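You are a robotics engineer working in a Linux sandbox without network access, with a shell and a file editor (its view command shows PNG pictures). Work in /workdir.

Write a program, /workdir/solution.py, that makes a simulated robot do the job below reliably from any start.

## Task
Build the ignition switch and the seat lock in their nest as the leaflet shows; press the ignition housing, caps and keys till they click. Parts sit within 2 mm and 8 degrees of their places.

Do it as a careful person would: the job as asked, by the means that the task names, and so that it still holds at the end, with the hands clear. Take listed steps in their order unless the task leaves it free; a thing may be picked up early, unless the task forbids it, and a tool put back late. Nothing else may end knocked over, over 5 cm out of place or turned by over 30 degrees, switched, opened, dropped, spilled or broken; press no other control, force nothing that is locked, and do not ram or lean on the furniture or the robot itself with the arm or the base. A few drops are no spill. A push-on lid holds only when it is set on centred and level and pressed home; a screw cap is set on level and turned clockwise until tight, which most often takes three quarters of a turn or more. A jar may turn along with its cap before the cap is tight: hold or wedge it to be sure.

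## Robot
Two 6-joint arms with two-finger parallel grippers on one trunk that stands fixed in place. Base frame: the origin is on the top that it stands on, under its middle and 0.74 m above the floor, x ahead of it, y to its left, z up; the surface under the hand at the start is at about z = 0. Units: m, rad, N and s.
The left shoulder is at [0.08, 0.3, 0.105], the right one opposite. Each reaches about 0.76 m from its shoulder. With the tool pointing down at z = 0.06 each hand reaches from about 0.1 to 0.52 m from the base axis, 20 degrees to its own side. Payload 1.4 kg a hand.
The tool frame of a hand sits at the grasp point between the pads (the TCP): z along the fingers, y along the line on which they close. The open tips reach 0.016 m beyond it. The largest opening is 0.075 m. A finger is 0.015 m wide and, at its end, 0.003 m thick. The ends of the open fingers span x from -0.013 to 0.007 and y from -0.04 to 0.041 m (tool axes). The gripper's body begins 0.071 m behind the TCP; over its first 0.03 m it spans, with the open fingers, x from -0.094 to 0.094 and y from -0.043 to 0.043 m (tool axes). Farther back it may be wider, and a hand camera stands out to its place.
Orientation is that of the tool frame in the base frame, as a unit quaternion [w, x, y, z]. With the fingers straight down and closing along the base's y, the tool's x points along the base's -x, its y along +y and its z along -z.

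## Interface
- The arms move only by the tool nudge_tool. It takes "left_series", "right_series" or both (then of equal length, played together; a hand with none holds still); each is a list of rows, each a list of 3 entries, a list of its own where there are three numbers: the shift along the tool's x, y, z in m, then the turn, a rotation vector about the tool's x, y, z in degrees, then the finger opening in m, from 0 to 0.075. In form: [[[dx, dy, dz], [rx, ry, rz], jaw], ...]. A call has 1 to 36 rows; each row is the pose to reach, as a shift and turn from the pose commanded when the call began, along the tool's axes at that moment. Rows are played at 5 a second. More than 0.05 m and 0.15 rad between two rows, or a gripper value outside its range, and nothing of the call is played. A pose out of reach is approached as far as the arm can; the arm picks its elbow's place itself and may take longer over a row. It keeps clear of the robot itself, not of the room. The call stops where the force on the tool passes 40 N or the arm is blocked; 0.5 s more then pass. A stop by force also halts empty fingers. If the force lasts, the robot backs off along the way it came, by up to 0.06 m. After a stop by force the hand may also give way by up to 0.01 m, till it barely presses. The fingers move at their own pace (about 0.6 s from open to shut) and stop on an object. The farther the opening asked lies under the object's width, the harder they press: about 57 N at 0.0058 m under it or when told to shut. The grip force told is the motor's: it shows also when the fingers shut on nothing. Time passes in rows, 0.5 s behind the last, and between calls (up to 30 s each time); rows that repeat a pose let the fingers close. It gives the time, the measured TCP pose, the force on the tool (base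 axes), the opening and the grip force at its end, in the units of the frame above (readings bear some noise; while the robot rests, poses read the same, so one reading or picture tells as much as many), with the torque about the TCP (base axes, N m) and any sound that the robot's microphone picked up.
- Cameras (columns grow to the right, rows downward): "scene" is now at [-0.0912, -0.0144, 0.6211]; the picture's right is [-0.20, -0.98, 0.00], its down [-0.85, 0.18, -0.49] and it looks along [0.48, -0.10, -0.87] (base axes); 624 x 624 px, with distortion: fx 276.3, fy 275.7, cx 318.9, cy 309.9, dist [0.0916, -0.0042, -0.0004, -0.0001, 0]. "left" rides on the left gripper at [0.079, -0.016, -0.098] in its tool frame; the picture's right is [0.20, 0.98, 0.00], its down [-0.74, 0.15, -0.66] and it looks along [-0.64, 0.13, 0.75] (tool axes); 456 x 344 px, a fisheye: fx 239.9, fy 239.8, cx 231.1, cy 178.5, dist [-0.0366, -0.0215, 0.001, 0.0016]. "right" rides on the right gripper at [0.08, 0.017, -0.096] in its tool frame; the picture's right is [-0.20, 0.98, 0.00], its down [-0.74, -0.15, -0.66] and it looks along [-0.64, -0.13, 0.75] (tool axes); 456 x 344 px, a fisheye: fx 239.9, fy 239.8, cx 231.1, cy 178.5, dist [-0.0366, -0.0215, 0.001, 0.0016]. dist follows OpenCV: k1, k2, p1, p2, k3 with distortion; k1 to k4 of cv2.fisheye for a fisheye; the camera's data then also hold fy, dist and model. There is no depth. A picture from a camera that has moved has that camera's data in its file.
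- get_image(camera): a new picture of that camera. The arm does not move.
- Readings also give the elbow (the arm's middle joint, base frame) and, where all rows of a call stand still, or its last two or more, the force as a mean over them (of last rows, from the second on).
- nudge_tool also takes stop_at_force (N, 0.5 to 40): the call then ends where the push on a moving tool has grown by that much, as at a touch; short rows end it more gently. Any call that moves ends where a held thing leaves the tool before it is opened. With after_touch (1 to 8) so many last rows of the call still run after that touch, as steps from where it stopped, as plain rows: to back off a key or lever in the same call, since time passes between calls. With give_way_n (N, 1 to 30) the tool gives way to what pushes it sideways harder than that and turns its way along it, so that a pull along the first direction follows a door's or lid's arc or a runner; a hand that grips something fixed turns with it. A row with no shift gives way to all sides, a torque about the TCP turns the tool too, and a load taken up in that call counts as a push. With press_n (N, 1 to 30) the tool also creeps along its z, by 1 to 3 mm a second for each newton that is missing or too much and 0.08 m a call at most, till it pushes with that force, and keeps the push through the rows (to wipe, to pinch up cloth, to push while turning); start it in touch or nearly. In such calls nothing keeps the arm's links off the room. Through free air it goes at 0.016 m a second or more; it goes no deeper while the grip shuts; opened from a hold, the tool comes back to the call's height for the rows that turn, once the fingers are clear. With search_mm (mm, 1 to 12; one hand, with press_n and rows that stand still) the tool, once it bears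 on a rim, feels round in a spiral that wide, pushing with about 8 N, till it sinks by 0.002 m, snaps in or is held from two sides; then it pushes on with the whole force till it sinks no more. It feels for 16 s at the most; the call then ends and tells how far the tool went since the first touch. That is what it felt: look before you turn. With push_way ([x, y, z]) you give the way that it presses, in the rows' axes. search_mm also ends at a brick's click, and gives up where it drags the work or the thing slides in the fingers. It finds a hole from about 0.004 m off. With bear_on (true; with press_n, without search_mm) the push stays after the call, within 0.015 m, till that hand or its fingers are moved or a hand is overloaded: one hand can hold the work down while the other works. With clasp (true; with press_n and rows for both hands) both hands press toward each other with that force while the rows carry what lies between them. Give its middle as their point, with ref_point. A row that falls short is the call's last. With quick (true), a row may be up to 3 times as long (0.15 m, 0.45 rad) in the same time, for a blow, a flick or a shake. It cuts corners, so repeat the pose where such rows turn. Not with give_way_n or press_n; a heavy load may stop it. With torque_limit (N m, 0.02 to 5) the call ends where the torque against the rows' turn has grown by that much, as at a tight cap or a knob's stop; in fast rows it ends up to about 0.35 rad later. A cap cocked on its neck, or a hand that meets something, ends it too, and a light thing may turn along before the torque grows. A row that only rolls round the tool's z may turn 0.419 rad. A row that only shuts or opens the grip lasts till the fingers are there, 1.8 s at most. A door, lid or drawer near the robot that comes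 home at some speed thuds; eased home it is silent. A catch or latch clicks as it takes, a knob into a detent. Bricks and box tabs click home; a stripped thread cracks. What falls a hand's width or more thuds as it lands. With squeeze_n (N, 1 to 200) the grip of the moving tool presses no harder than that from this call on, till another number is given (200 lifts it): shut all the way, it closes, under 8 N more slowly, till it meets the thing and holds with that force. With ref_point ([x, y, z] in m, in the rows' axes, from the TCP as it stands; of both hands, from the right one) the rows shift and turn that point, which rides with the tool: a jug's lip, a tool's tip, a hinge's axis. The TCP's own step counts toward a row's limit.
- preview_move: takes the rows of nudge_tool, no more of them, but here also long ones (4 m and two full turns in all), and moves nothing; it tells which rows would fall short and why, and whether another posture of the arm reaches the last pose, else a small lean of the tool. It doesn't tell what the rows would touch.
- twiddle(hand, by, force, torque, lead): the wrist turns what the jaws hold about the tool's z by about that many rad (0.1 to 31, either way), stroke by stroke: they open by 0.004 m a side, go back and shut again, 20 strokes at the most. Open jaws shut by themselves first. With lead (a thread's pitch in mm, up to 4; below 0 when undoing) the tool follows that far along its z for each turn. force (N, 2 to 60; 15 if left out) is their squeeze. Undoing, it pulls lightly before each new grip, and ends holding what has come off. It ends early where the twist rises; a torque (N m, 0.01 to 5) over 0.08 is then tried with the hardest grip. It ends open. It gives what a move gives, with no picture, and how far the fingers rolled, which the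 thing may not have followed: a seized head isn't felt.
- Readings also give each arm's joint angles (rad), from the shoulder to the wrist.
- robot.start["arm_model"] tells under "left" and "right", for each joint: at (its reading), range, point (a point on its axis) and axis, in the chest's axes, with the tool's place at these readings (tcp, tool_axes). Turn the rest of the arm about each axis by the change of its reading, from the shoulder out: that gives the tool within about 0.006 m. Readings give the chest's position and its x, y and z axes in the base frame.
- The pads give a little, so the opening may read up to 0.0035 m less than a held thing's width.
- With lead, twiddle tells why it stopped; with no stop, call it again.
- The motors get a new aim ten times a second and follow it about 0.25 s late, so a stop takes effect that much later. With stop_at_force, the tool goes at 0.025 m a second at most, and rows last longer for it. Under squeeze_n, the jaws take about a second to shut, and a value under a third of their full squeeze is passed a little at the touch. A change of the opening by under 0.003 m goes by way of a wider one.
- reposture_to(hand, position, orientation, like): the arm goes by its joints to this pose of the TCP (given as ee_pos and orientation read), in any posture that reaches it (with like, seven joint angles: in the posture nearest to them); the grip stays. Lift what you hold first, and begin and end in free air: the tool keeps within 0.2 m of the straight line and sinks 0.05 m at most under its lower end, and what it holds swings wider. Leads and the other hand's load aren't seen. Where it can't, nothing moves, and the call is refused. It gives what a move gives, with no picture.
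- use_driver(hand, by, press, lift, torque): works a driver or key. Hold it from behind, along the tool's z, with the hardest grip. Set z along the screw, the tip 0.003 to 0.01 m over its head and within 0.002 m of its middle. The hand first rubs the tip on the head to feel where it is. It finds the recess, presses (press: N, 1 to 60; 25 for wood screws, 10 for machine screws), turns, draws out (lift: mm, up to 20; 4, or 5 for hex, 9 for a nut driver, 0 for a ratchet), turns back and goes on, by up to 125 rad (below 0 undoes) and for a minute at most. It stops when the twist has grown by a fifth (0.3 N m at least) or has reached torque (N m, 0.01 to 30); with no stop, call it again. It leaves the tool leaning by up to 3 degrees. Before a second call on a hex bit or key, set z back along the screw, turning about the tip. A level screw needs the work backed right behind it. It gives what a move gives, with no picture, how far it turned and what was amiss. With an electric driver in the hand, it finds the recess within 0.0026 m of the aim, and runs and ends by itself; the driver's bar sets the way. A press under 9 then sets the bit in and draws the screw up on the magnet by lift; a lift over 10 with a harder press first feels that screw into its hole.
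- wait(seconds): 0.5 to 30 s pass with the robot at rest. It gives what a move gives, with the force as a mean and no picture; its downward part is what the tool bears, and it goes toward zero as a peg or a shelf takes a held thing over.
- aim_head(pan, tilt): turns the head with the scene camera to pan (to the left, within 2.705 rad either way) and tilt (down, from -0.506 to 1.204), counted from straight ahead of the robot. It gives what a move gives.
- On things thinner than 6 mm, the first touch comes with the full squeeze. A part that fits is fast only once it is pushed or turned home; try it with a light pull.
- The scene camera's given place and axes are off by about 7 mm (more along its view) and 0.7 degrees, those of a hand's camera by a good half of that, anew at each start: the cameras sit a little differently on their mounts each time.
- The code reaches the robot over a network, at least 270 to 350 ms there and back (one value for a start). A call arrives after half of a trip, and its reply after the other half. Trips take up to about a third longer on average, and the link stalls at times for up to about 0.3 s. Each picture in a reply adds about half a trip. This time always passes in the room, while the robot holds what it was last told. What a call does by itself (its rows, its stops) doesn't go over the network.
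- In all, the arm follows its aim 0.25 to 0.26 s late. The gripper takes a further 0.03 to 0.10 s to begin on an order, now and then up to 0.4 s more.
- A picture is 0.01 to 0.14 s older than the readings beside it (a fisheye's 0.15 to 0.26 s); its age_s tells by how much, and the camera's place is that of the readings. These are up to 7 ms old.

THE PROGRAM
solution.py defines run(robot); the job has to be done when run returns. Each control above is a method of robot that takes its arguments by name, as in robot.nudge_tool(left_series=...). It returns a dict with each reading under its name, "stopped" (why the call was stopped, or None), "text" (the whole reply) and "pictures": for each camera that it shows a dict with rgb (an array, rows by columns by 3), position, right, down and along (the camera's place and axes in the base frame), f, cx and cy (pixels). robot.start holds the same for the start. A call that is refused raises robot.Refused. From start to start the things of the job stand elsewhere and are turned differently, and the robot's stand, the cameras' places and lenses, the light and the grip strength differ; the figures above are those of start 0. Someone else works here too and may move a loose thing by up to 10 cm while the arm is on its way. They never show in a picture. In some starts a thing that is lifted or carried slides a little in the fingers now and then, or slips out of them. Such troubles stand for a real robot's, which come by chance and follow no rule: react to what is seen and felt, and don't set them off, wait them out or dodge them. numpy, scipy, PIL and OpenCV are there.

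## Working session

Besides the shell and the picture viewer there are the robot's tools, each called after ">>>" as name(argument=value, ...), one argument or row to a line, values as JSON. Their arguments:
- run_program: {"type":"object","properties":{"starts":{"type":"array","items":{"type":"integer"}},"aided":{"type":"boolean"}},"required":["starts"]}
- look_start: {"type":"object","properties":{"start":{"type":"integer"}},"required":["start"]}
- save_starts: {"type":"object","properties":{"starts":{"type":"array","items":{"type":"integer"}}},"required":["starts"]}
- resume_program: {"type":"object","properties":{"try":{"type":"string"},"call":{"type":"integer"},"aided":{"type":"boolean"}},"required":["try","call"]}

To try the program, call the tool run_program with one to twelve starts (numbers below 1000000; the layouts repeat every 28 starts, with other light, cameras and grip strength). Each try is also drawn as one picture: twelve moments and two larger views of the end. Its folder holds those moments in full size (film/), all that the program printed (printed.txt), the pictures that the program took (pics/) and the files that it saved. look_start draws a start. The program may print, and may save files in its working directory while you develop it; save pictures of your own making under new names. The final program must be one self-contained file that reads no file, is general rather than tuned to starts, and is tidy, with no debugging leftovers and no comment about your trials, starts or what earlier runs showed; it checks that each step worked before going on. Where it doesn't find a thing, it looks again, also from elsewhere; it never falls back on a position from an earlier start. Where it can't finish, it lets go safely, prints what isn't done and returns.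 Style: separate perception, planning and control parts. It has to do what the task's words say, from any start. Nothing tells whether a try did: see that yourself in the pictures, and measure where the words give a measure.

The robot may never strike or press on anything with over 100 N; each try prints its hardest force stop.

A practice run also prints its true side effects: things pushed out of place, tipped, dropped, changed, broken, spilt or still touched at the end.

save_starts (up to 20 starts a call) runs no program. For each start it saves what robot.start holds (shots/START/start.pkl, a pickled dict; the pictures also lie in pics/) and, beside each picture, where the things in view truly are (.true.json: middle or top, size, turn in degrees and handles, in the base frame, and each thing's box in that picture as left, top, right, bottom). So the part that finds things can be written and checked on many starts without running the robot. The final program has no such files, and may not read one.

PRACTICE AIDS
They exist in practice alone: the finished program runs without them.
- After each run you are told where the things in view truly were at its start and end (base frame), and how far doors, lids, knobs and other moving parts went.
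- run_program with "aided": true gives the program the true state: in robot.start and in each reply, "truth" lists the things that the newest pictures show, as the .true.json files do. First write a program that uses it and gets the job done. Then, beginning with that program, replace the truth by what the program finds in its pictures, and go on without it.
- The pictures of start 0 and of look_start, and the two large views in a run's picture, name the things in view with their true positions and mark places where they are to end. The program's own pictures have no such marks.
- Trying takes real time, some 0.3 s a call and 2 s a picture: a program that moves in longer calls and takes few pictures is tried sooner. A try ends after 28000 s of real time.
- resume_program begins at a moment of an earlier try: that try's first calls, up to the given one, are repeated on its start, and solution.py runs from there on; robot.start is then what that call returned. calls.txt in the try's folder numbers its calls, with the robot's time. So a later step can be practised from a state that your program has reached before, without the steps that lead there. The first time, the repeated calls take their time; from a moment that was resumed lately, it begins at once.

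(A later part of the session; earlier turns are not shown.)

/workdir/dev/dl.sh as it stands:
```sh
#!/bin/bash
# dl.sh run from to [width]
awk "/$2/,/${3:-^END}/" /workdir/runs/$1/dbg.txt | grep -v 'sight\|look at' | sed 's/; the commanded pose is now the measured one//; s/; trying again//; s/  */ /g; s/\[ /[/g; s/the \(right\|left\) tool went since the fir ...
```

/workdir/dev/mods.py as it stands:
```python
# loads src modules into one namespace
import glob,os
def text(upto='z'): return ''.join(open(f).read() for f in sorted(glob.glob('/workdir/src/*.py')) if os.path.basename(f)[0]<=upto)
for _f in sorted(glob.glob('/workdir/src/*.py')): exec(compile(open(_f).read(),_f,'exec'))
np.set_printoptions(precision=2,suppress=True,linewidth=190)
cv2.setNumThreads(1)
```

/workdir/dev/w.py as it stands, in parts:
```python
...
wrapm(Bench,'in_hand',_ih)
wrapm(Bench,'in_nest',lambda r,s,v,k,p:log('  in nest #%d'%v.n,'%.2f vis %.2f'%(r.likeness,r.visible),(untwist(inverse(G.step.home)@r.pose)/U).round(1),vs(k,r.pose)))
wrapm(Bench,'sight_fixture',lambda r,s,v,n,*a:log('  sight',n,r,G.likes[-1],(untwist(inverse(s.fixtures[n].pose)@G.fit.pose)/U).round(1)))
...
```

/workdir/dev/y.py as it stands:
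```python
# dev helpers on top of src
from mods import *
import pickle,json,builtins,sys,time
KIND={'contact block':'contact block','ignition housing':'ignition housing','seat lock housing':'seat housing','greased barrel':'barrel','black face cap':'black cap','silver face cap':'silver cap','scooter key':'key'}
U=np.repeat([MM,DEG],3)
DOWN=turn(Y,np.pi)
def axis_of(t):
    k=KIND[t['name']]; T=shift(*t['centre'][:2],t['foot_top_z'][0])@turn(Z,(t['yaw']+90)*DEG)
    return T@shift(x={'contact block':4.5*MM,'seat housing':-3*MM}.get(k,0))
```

```bash
cd /workdir; sed -i "s/wrapm(Bench,'in_nest',lambda r,s,v,k,p:log('  in nest #%d'%v.n,'%.2f vis %.2f'%(r.likeness,r.visible),(untwist(inverse(G.step.home)@r.pose)\/U).round(1),vs(k,r.pose)))/wrapm(Bench,'in_nest',lambda r,s,v,k,p:log('  in nest #%d'%v.n,'%.2f'%r[0].likeness,r[1],(untwist(inverse(G.step.home)@r[0].pose)\/U).round(1),vs(k,r[0].pose)))/" dev/w.py; dev/dl.sh 035_start1053 'STOPOVER 348' 'passed its limit' 112;  dev/dl.sh 035_start1053 'STOPOVER 650' '501 1033' 118 | grep -v 'lowered\|inserted\|BLANK\|candidate\|locate\|survey' | head -75
```

```text
 grip right cost 10.6 lean -14 > -10 STOPOVER 348s
 pinpoint #160 True -0.07 {err [24. 17.6 -0.1] yaw 76 tilt 86/88}
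 taken #163 open 13.2 -2.06 [-0.3 0.7 0.5 1.1 -1.8 -0. ] {err [23.5 17.5 0.9] yaw 70 tilt 85/88}
 in hand #166 0.29 [0.9 0.2 -0.8 -0.4 1.3 2.3] {err [15.6 22.2 5. ] yaw 83 tilt 89/82} T [15.8 1.8 16.6]
 in hand #170 0.18 [0. -0. -0. -0.1 0.1 0.4] {err [15.5 23.3 4.9] yaw 87 tilt 90/81} T [16.8 2.4 16. ]
 in hand #174 0.27 [-0.1 -0. -0. -0. -0.1 0.1] {err [16. 24.2 4.5] yaw 87 tilt 90/82} T [17.8 2.6 15.7]
 aligned [-5.1 1.3 -0.2 0.1 0.1 0.2] 378s
 lowered True [-2.3 0.9 -0.3 0.1 0.2 0.2]
 [176 381s] stopped in row 1 (right hand): the force on the tool passed its limit at 40 N (the readings are from
 grip left cost 13.4 lean 0 > 0 STOPOVER 650s
 pinpoint #319 True 0.58 {err [0.9 -0.7 -0.7] yaw 10 tilt 90/90}
 taken #322 open 22.2 0.66 [0.3 0. -0.1 -0.1 -0.1 0.2] {err [1.5 -0.8 -0.8] yaw -85 tilt 90/90}
 in hand #325 0.66 [-0.2 0.2 0.4 0.1 -0.4 -0.1] {err [1.2 -1.9 -1.7] yaw -75 tilt 90/90} T [-13.6 -0.7 14.5]
 in hand #329 0.62 [0.3 -0. -0.2 -0.2 0.3 0. ] {err [1.5 -1.2 -1.9] yaw -65 tilt 90/90} T [-14. -1. 14.1]
 aligned [-0.5 -3.2 -0.2 0.1 0. -0.3] 672s
 examine #334 [-101. 151.] d 107 key 0.69 {err [1.5 -1. -0.7] yaw 11 tilt 90/90}
 examine #336 [-100. 151.] d 20 key 0.67 {err [3.1 0.1 0.2] yaw 11 tilt 88/90}
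 grip left cost 10.5 lean -38 > 50 687s
 pinpoint #340 True 0.51 {err [3. 0.9 -0.6] yaw 11 tilt 89/90}
!! seat lock key: the fingers met something on their way to the key [343 698s]
 examine #346 [-99. 153.] d 87 key 0.69 {err [1.5 0.6 -0. ] yaw 11 tilt 90/90}
 grip left cost 13.0 lean -0 > 0 STOPOVER 709s
 pinpoint #350 True 0.58 {err [0.9 -0.7 -0.5] yaw 12 tilt 90/90}
 pinpoint #353 True 0.54 {err [1.2 -0.8 -0.7] yaw 12 tilt 90/90}
 taken #356 open 22.4 0.55 [-0.1 0. -0.5 0.1 0.1 0.1] {err [0.8 -1.1 -0.9] yaw 64 tilt 90/90}
 in hand #359 0.67 [-0.3 0.3 0.1 0.1 -0.3 -0.2] {err [1. -1.1 -1.3] yaw -78 tilt 90/90} T [-15.2 -0.6 14.2]
 in hand #362 0.62 [0.1 -0.2 -0. -0.1 0.1 0.1] {err [0.4 -1.4 -1.7] yaw -72 tilt 90/89} T [-14.8 -0.2 13.8]
 aligned [-0.5 -2.4 -0.4 0.1 -0.2 -0.1] 730s
 examine #367 [-99. 151.] d 109 key 0.74 {err [-0.3 -0.8 0.7] yaw 13 tilt 89/90}
 examine #369 [-100. 151.] d 90 key 0.69 {err [0.5 -0.5 -0.6] yaw 10 tilt 90/90}
 examine #371 [-100. 151.] d 21 key 0.69 {err [2.5 0.2 0.1] yaw 10 tilt 88/90}
 grip left cost 11.6 lean -28 > 60 753s
 pinpoint #374 True 0.52 {err [2.1 0.4 -0.2] yaw 11 tilt 89/90}
 taken #377 open 20.2 0.26 [1.1 0.3 -1.2 0.6 -0.7 -0.3] {err [2.7 6.4 -0.2] yaw -75 tilt 89/89}
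 in hand #380 0.59 SLID open 19.9 [6. 0.7 4.1 -0.3 15.3 -0.1] {err [0.6 2.8 1.6] yaw -5 tilt 16/0} T [22.1 -0.8 30.6]
 in hand #382 0.52 [0. 0.1 0.1 -0. -0.6 0.1] {err [-0.5 1.2 2.6] yaw -14 tilt 89/74} T [20.4 -0.6 29.9]
 in hand #386 0.45 [0.3 0.3 -0.1 -0.1 0.1 0.2] {err [0.4 1.6 2.4] yaw -20 tilt 90/77} T [21.3 -1.2 29.8]
 in hand #390 0.44 [0.6 -0. -0.2 0. 0.9 0. ] {err [4.4 2.9 -1.6] yaw 63 tilt 90/94} T [25.8 -4.3 26.2]
 aligned [0.9 -1.9 0.9 -0.5 -0.2 0. ] 790s
 [391 791s] stopped in row 1 (left hand): the held thing left the tool 
!! seat lock key: stopped in row 1 (left hand): the held thing left the tool [393 801s]
 examine #396 [-23. 185.] d 107 key 0.53 {err [28.5 -2.9 0.7] yaw 14 tilt 87/90}
 examine #399 [-50. 179.] d 21 key 0.59 {err [-1.8 1. -0.3] yaw 11 tilt 89/90}
 examine #403 [-80. 183.] d 17 key 0.64 {err [0.6 -0.3 -0.1] yaw 12 tilt 89/90}
 grip left cost 7.5 lean -29 > 60 832s
 pinpoint #407 True 0.44 {err [0.7 -0.3 -0.6] yaw 12 tilt 89/90}
 taken #410 open 20.2 0.28 [-0.3 -0. -0.9 0.3 0.2 -0.1] {err [6.8 -1.2 0. ] yaw -78 tilt 89/91}
 in hand #413 0.11 [0.6 -0.1 0.2 0.1 0.1 -0.1] {err [-1.7 1.2 4.5] yaw 7 tilt 0/2} T [17.6 1.9 29.7]
 [414 854s] stopped in row 5 (left hand): the held thing left the tool 
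!! seat lock key: stopped in row 5 (left hand): the held thing left the tool [415 856s]
 examine #431 [-50. -305.] d 106 key 0.75 {err [1.7 -3.2 0.1] yaw 19 tilt 89/90}
 examine #433 [-52. -324.] d 64 key 0.63 {err [2. -2. -0.1] yaw 17 tilt 90/90}
 grip right cost 14.3 lean -0 > 0 STOPOVER 915s
 pinpoint #437 True 0.64 {err [2.4 -1.8 -0.7] yaw 17 tilt 89/90}
 pinpoint #440 True 0.65 {err [2.4 -2. -0.4] yaw 17 tilt 90/90}
 taken #443 open 22.0 0.61 [0.5 0.6 0.3 0.6 -0.3 -0.2] {err [2.4 -1.2 -2. ] yaw -78 tilt 89/90}
 in hand #446 0.59 [-0.2 0. 0.3 0.1 -1. -0. ] {err [-0.1 1. -2.5] yaw -27 tilt 90/93} T [16.1 -1. 13.4]
 in hand #448 0.55 [-0. 0. 0. 0. -0.2 0. ] {err [-1.4 0.8 -3. ] yaw -22 tilt 91/94} T [15.3 -2. 13. ]
 in hand #450 0.59 [0. -0. -0.1 0. 0.2 -0. ] {err [-1.3 1.3 -1.9] yaw -22 tilt 91/94} T [15.8 -2.2 13.9]
 in hand #452 0.6 [0. -0. 0. -0. 0. -0.] {err [-0.9 0.9 -2.3] yaw -22 tilt 91/94} T [15.7 -1.6 13.5]
 in hand #454 0.6 [-0. -0. -0. -0. -0. -0.] {err [-0.8 0.9 -2.3] yaw -22 tilt 91/94} T [15.7 -1.6 13.5]
 in hand #456 0.6 [0. 0. -0. 0. -0. 0.] {err [-0.9 0.9 -2.4] yaw -21 tilt 91/94} T [15.7 -1.6 13.4]
 aligned [-3.1 -9.2 -6.5 -0.9 0.1 -0.2] 946s
 examine #461 [-157. 93.] d 109 key 0.66 {err [-1.5 1. 0. ] yaw 11 tilt 90/90}
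 examine #461 [-237. 40.] d 55 key 0.51 {err [-116.6 -63.5 -0.8] yaw 44 tilt 89/90}
 examine #464 [-157. 91.] d 38 key 0.64 {err [1.9 0.5 0.2] yaw 11 tilt 89/90}
 grip left cost 8.3 lean -39 > 50 966s
 pinpoint #468 True 0.5 {err [1.7 -0.1 -0.3] yaw 11 tilt 90/90}
!! seat lock key: the fingers met something on their way to the key [471 978s]
 examine #474 [-153. 90.] d 22 key 0.66 {err [1.9 -0.1 0.1] yaw 11 tilt 88/90}
 grip left cost 10.3 lean -38 > 50 982s
 pinpoint #478 True 0.47 {err [1.9 -0.1 -0.4] yaw 12 tilt 90/90}
!! seat lock key: the fingers met something on their way to the key [481 993s]
 examine #484 [-153. 90.] d 21 key 0.66 {err [1.8 0. 0.3] yaw 11 tilt 88/90}
 grip left cost 12.3 lean -28 > 60 997s
 pinpoint #488 True 0.51 {err [1.7 -0.3 -0.3] yaw 11 tilt 89/90}
 taken #491 open 20.9 0.42 [-0.2 -0.6 -2.3 0.6 0.1 0. ] {err [0.9 -1.3 0.5] yaw -75 tilt 89/91}
 in hand #494 0.53 [0.8 -0.2 0.5 -0. -0.4 -0. ] {err [-2. 0.2 0.9] yaw 2 tilt 1/1} T [17.1 2. 26.5]
 in hand #498 0.67 [0.5 -0.3 0. 0.1 1. -0. ] {err [-1.5 1.7 0.2] yaw 3 tilt 1/1} T [16.4 1.2 27.2]
 aligned [0.6 -0.2 28.9 -1. -0.2 -0.2] 1022s
 [499 1029s] stopped in row 2 (left hand): it sank and bears again, or is held from two sides {'went': [0.0116, -0.011
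!! seat lock key: the seat lock key does not go home [501 1033s]
```

```bash
cd /workdir; wc -l src/*.py; ls dev; ls -d run* 2>/dev/null | head; ls
```

```text
   130 src/a_geometry.py
   164 src/b_shapes.py
   102 src/c_models.py
   273 src/d_vision.py
   270 src/e_kinematics.py
   120 src/f_survey.py
   769 src/g_bench.py
   464 src/h_planning.py
   208 src/i_control.py
   417 src/j_job.py
  2917 total
__pycache__
a1.py
ba.py
cam.py
core0.py
d1.py
d2.py
d3.py
d4.py
d5.py
dl.sh
dropstub.py
e1.py
e2.py
e3.py
e4.py
e5.py
e6.py
e7.py
ed.py
feas.py
final_029.py
g1.py
g10.py
g11.py
g12.py
g13.py
g14.py
g15.py
g16.py
g17.py
g2.py
g3.py
g4.py
g5.py
g6.py
g7.py
g8.py
g9.py
geom.json
geom.py
h1.py
h10.py
h2.py
h3.py
h4.py
h5.py
h6.py
h7.py
h8.py
h9.py
i1.py
i2.py
i3.py
i4.py
i5.py
i6.py
i7.py
k0.py
k10.py
k11.py
k12.py
k13.py
k14.py
k15.py
k16.py
k4.py
k5.py
k6.py
k7.py
k8.py
k9.py
kin1.py
kin2.py
kin3.py
l1.py
l2.py
l3.py
l4.py
lay.py
lg.sh
lib.py
mk.py
mods.py
mounts.pkl
n1.py
nestba.py
nestfit.py
nestfits.pkl
nestfits2.pkl
old.py
p1.py
p2.py
p3.py
p4.py
p5.py
p6.py
plot.py
pr1.py
pr2.py
pr3.py
pr4.py
pr5.py
pr6.py
pv.py
q1.py
q2.py
q3.py
q4.py
q5.py
q6.py
q7.py
r1.py
r2.py
r3.py
r4.py
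rec.py
resume.py
s1.py
s2.py
s3.py
s4.py
sc.py
show.py
snaps.py
src_ctx3
src_ctx4
src_ctx5
src_ctx6
src_ctx7
src_ctx8
src_ctx9
st1.py
stub_drop.py
t1.py
t2.py
t3.py
t4.py
t5.py
t6.py
t7.py
t8.py
tr.sh
v1.py
v2.py
v3.py
w.py
x.py
y.py
runs
dev
pics
runs
shots
solution.py
src
start0
```

```bash
cd /workdir; cat src/j_job.py
```

```text
# ======================================================================== control: the job

class Lost(Trouble):
    """A part is nowhere to be seen."""


class Builder:
    """Finds the parts and builds them in, one step after the other."""

    ATTEMPTS = 16
    HEAD_AIMS = [(0, 1.05), (0.4, 1.0), (-0.4, 1.0), (0, 0.8)]

    def __init__(self, robot):
        self.rig = Rig(robot)
        self.bench = None
        self.load = None
        self.tries_left = 0     # how often the load may still be offered to the nest before it is taken anew
        self.misgrips = 0       # how often in a row the fingers have failed to get the part
        self.clicks = 0         # the clicks heard before this step
        self.shunned = []       # tool poses that have been of no use in this step
        self.last_place = np.zeros(2)

    def planner(self, but=None, bold=False):
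        return Planner(self.bench, self.rig.arms, self.shunned, but, caution=0.3 if self.load or bold else 1.0)

    # ---- moving about

    def travel(self, arm, pose, opening=None):
        path = self.planner().path(arm, pose, arm.opening if opening is None else opening, self.load)
        self.shunned.append(pose)
        if path is None:
            raise Trouble(f"the {arm.hand} arm has no clear way")
        arm.follow(path, opening)
        self.shunned.pop()

    def move(self, arm, pose, opening=None):
        """Only one arm is out at a time."""
        for other in self.rig.arms:
            if other is not arm and not other.resting:
                self.park(other)
        self.travel(arm, pose, opening)
        self.last_place = pose[:2, 3]

    def park(self, arm):
        pose = self.planner().rest_pose(arm)
        if pose is None:
            raise Trouble(f"the {arm.hand} arm has no place to rest")
        self.travel(arm, pose)
        arm.rest = arm.stance.joints

    def park_both(self):
        for arm in self.rig.arms:
            if not arm.resting:
                self.park(arm)

    # ---- finding things

    def scene_pictures(self):
        yield self.rig.robot.start["pictures"]["scene"]
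        for pan, tilt in self.HEAD_AIMS:
            self.rig.call("aim_head", pan=pan, tilt=tilt)
            yield self.rig.picture("scene")

    def prepare(self):
        """Finds the nest, surveys the bench, and calibrates both arms on the nest."""
        for picture in self.scene_pictures():
            nest = Bench.find_nest(self.rig.scene_view(picture))
            if nest is not None:
                break
        else:
            raise Trouble("the nest is not to be seen")
        self.rig.calibration.stand = inverse(nest)
        self.bench = Bench(self.rig.calibration)
        self.bench.survey(self.rig.scene_view(picture))
        for arm in self.rig.arms:
            insist(partial(self.park, arm))
        self.bench.survey(self.rig.scene_view(self.rig.picture("scene")))
        for arm in self.rig.arms:
            if not insist(partial(self.calibrate, arm)):
                raise Trouble(f"the {arm.hand} arm could not be calibrated")

    def calibrate(self, arm):
        sightings = 0
        for _ in range(2):
            for pose in self.planner().calibration_poses(arm):
                self.move(arm, pose, WIDE_OPEN)
                view = self.rig.hand_view(arm)
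                self.bench.sight_fingers(view)
                sightings += self.bench.sight_fixture(view, "nest")
            if sightings >= 4:
                return
        raise Trouble(f"the {arm.hand} camera does not make out the nest")

    def view_of(self, spot):
        """A hand camera's view of a spot, each time from elsewhere; or None."""
        for _ in range(3):
            arm, pose = self.planner().viewpoint(spot)
            if arm and insist(partial(self.move, arm, pose, WIDE_OPEN), tries=1):
                self.shunned.append(pose)
                return self.rig.hand_view(arm)
        return None

    def look_at(self, spot):
        view = self.view_of(spot)
        if view is None:
            self.bench.dismiss(spot)
            return
        if any(spot is other for other in self.bench.spots):
            self.bench.examine(view, spot)
        self.bench.look_round(view, spot)

    def look_from_all_sides(self, step, spot):
        """Looks for a part that may lie among other things round a spot."""
        arm, poses = self.planner().poses_round(spot)
        landmark, views = self.bench.landmark_near(spot, 0.1), []
        for pose in poses:
            if insist(partial(self.move, arm, pose, WIDE_OPEN), tries=1):
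                views.append(self.rig.hand_view(arm))
                if landmark:
                    self.bench.sight_fixture(views[-1], landmark)
        if len(views) > 1:
            self.bench.locate(views, step.kind, spot, ways_in(step))

    def look_at_suspects(self, step):
        while (spot := self.bench.next_suspect()) is not None:
            self.look_from_all_sides(step, spot)
            yield

    def search(self, step):
        """Looks ever more widely, pausing after each look."""
        yield
        yield from self.look_at_suspects(step)
        hint = self.bench.last_seen
        self.look_at(hint)
        yield
        for level in (1, 2, 2):
            insist(self.park_both)
            self.bench.start_afresh()
            if level > 1:
                self.bench.dropped.add(step.kind)
            self.bench.survey(self.rig.scene_view(self.rig.picture("scene")))
            yield
            if level > 1:
                self.bench.suspect_everything(hint)
            yield from self.look_at_suspects(step)
            while (spot := self.bench.unswept_spot(hint, level)) is not None:
                self.look_at(spot)
                yield

    def find(self, step):
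        """The parts for a step, once all of its kind are known and all odd spots are examined."""
        for _ in self.search(step):
            while (spot := self.bench.next_spot(self.last_place)) is not None:
                self.look_at(spot)
            parts = self.bench.parts_of(step.kind)
            if len(parts) == self.bench.stock[step.kind]:
                return [part for part in parts if part.fixture == "nest"] or parts
        raise Lost(f"a {step.kind} is nowhere to be seen")

    # ---- handling a part

    def move_for(self, step, part):
        """The best move for a part; with less room to spare if it is hard to get at."""
        move = Route(self.planner(but=part), step).pick(part)
        if move.cost > 4 * Route.REGRIP:
            tight = Route(self.planner(but=part, bold=True), step).pick(part)
            return tight if tight.cost < move.cost - Route.REGRIP else move
        return move

    def shove(self, part):
        """Pushes a part toward the open mat, if there is a way to."""
        arm, start, end = self.planner(but=part, bold=True).shove(part)
        if arm is None:
            self.bench.forget(part)
            return
        self.move(arm, shift(z=HOVER) @ start, 0)
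        self.shunned.append(start)
        self.bench.parts.remove(part)
        self.bench.expect(part.kind, part.spot + (end - start)[:2, 3])
        arm.line(start, 8 * MM)
        arm.line(end, 5 * MM)
        arm.rise(HOVER)

    def approach(self, step):
        """Brings a hand over a part that it has just seen there; the part and the move."""
        seen, spots = None, []
        for _ in range(6):
            move, part = min(((self.move_for(step, part), part) for part in self.find(step)), key=lambda pair: pair[0].cost)
            if move.arm is None or self.misgrips > 2 and part.hemmed:
                self.misgrips = 0
                self.shove(part)
                raise Trouble(f"the {step.kind} could not be gripped where it lay")
            hover = shift(z=HOVER) @ part.pose @ move.grips.reaches[move.index]
            if part is seen and move.arm.miss(hover, np.zeros(3)) < 12 * MM:
                return part, move
            self.move(move.arm, hover, move.grips.width + SLACK + 6 * MM)
            spots.append(part.spot)
            if sum(np.linalg.norm(spot - part.spot) < 5 * MM for spot in spots) > 2:
                return part, move
            seen = self.bench.review(self.rig.hand_view(move.arm), part)
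        raise Trouble(f"the {step.kind} keeps changing its place")

    def pick(self, step):
        part, (_, arm, grips, index, _) = self.approach(step)
        grip, tips = grips.reaches[index], np.array([0, 0, 16 * MM])
        self.shunned.append(part.pose @ grip)
        arm.set_jaw(grips.width + SLACK)
        top = apply(part.pose, part.body.shape.corners)[:, 2].max()
        above = shift(z=max(top - apply(part.pose @ grip, tips)[2], 0) + 7 * MM)
        for _ in range(3):
            arm.settle(above @ part.pose @ grip, tips, 1.2 * MM, 2)
            if not self.bench.pinpoint(self.rig.hand_view(arm), part):
                raise Trouble(f"the {step.kind} is no longer as it was seen")
            if arm.miss(above @ part.pose @ grip, tips) < 2.5 * MM:
                break
        aim = part.pose @ grip
        self.misgrips += 1
        arm.line(aim, 8 * MM)
        if not -2 * MM < arm.pose[2, 3] - aim[2, 3] < 3 * MM:
            arm.settle(aim, tips, 1.2 * MM, 2)
        if arm.pose[2, 3] > aim[2, 3] + 4 * MM:
            raise Trouble(f"the fingers met something on their way to the {step.kind}")
        astray = apply(inverse(arm.pose) @ aim, tips) - tips
        held = shift(*astray * (1, 0, 1)) @ inverse(grips.poses[index])
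        arm.set_jaw(0)
        if abs(arm.opening + MM - grips.width) > 3.2 * MM:
            self.bench.forget(part)
            arm.set_jaw(max(arm.opening, grips.width) + SLACK)
            raise Trouble(f"the grip on the {step.kind} has the wrong width")
        self.shunned.pop()
        self.bench.parts.remove(part)
        self.load = self.bench.as_taken(self.rig.hand_view(arm), Load(arm, step.kind, grips.width, arm.opening, held, held))
        self.tries_left, self.misgrips = 2, 0
        arm.rise(HOVER - 5 * MM)
        if arm.opening < self.load.opening - MM:
            self.watch_load()

    def has_load(self):
        """Whether the part is still in the hand; if it has fallen, that is noted."""
        if self.load and self.load.arm.opening < 2.5 * MM:
            self.bench.expect(self.load.kind, self.load.arm.pose[:2, 3])
            self.load = None
        return self.load is not None

    def watch_load(self, over_nest=False):
        """Sees how the part sits in the hand."""
        if not self.has_load():
            raise Trouble("the part has slipped out")
        view = self.rig.hand_view(self.load.arm)
        if over_nest:
            self.bench.sight_fixture(view, "nest", [Body(SHAPES[self.load.kind], view.tool @ self.load.held)])
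        self.load = self.bench.in_hand(view, self.load)

    def tool_at(self, place, height):
        """The tool's pose that has the part at this height over a place."""
        return shift(z=height) @ place.pose @ inverse(self.load.held)

    def gap(self, place):
        return (self.load.arm.pose @ self.load.held)[2, 3] - place.pose[2, 3]

    def align(self, step):
        """Brings the part to just above a place, until a look shows that it is there."""
        arm, place = self.load.arm, None
        for looks in range(6):
            if place is None or arm.miss(self.tool_at(place, place.depth + 8 * MM), self.load.held[:3, 3]) > 6 * MM:
                place = Route(self.planner(), step).put(self.load, self.tries_left > 0)
                if place is None:
                    raise Trouble(f"the {step.kind} cannot be put down as it is held")
                self.move(arm, self.tool_at(place, place.depth + 14 * MM))
            else:
                arm.settle(self.tool_at(place, place.depth + 2.5 * MM), self.load.held[:3, 3], 0.6 * MM, 3)
            self.watch_load(place.in_nest)
            if arm.miss(self.tool_at(place, place.depth + 2.5 * MM), self.load.held[:3, 3]) < (1 + 0.25 * looks) * MM:
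                break
        return place

    def lower(self, place):
        """Lowers the part as far as it goes freely; whether it got there."""
        for height in sorted({max(place.depth - 7.5 * MM, -MM), -MM}, reverse=True):
            self.load.arm.line(self.tool_at(place, height), 5 * MM)
            if self.gap(place) > height + 3.5 * MM:
                return False
        return True

    def learn_by_touch(self, place):
        """A part that rests on the nest's top shows how far from the camera it is held."""
        arm, held = self.load.arm, self.load.held
        ray = apply(held, SHAPES[self.load.kind].middle) - arm.calibration.mount(arm.hand)[:3, 3]
        lack = np.clip(place.depth - self.gap(place), -3 * MM, 3 * MM)
        amend = frame(origin=0.8 * ray * lack / min(arm.pose[2, :3] @ ray, -0.08))
        self.load = self.load._replace(taken=amend @ self.load.taken, held=amend @ held)

    def has_clicked(self, step):
        return step.clicks and self.rig.clicks > self.clicks

    def insert(self, step, place):
        """Puts the part in, feeling for the way where it has to; whether it went home."""
        arm = self.load.arm
        if self.has_clicked(step) or not step.clicks and self.lower(place):
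            return True
        if not step.clicks and step.kind != "barrel":
            self.learn_by_touch(place)
        arm.press(12, 2, search_mm=4)
        if step.clicks and not self.has_clicked(step) and self.has_load() and self.gap(place) < place.depth - 2.5 * MM:
            arm.press(18, 8)
        arm.relax()
        if step.clicks:
            return self.has_clicked(step)
        return self.has_load() and self.gap(place) < 3 * MM

    def release(self):
        """Lets the part go and leaves it; where it was let go."""
        load, arm, self.load = self.load, self.load.arm, None
        pose = arm.pose @ load.held
        arm.set_jaw(load.width + SLACK)
        arm.rise(HOVER)
        return pose

    def put(self, step):
        """Takes the part home, or to a stopover; whether it is home."""
        arm, place = self.load.arm, self.align(step)
        if not place.in_nest:
            self.lower(place)
            self.bench.expect(step.kind, apply(self.release(), SHAPES[step.kind].middle)[:2])
            return False
        if not self.insert(step, place):
            self.tries_left -= 1
            raise Trouble(f"the {step.name} does not go home")
        self.release()
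        return step.clicks or self.inspect(step, arm, frame(place.pose[:3, :3], step.home[:3, 3]))

    def inspect(self, step, arm, pose):
        """Looks how a part sits that was let go in the nest, from elsewhere if need be; whether it is home."""
        fit, plain = self.bench.in_nest(self.rig.hand_view(arm), step.kind, pose)
        for _ in range(3):
            if not plain and (view := self.view_of(pose[:2, 3])):
                fit, plain = self.bench.in_nest(view, step.kind, pose)
        if fit.likeness < 0.35:
            self.bench.expect(step.kind, pose[:2, 3])
            return False
        self.bench.add_part(step.kind, fit.pose, "nest")
        return self.take_stock(step)

    def take_stock(self, step):
        """Whether a part is seen to sit in its home; it is then no longer loose."""
        for part in self.bench.parts:
            if part.fixture == "nest" and is_home(step, part.pose):
                self.bench.parts.remove(part)
                return True
        return False

    # ---- the steps

    def attempt(self, step):
        """Takes the part one stage further; whether it is home."""
        if self.has_clicked(step):      # it may click in by its own fall
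            if self.has_load():
                self.release()
            return True
        if not self.has_load():
            self.find(step)
            if self.take_stock(step):
                return True
            self.pick(step)
        return self.put(step)

    def back_off(self):
        self.has_load()
        for arm in self.rig.arms:
            if arm.pose[2, 3] < 0.1:
                insist(partial(arm.rise, HOVER))

    def build(self, step):
        self.shunned.clear()
        self.clicks = self.rig.clicks
        for _ in range(self.ATTEMPTS):
            try:
                if self.attempt(step):
                    self.bench.add_built(step.kind, step.home)
                    return
            except Lost:
                raise
            except Trouble as trouble:
                print(f"{step.name}: {trouble}; trying again")
                self.back_off()
        raise Trouble(f"the {step.name} could not be built in")

    def withdraw(self, step):
        """Sets down what is still held, and takes the hands clear."""
        self.tries_left = 0
        insist(lambda: self.has_load() and self.put(step))
        if self.bench:
            insist(self.park_both)


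def insist(action, tries=3):
    """Tries an action a few times; whether it went through."""
    for _ in range(tries):
        try:
            action()
            return True
        except Trouble as trouble:
            print(f"{trouble}; trying again")
    return False


def run(robot):
    builder, done = Builder(robot), 0
    try:
        builder.prepare()
        for done, step in enumerate(STEPS):
            builder.build(step)
    except Trouble as trouble:
        print(f"Stopped: {trouble}.  Not done: {', '.join(step.name for step in STEPS[done:])}.")
    builder.withdraw(STEPS[done])
```

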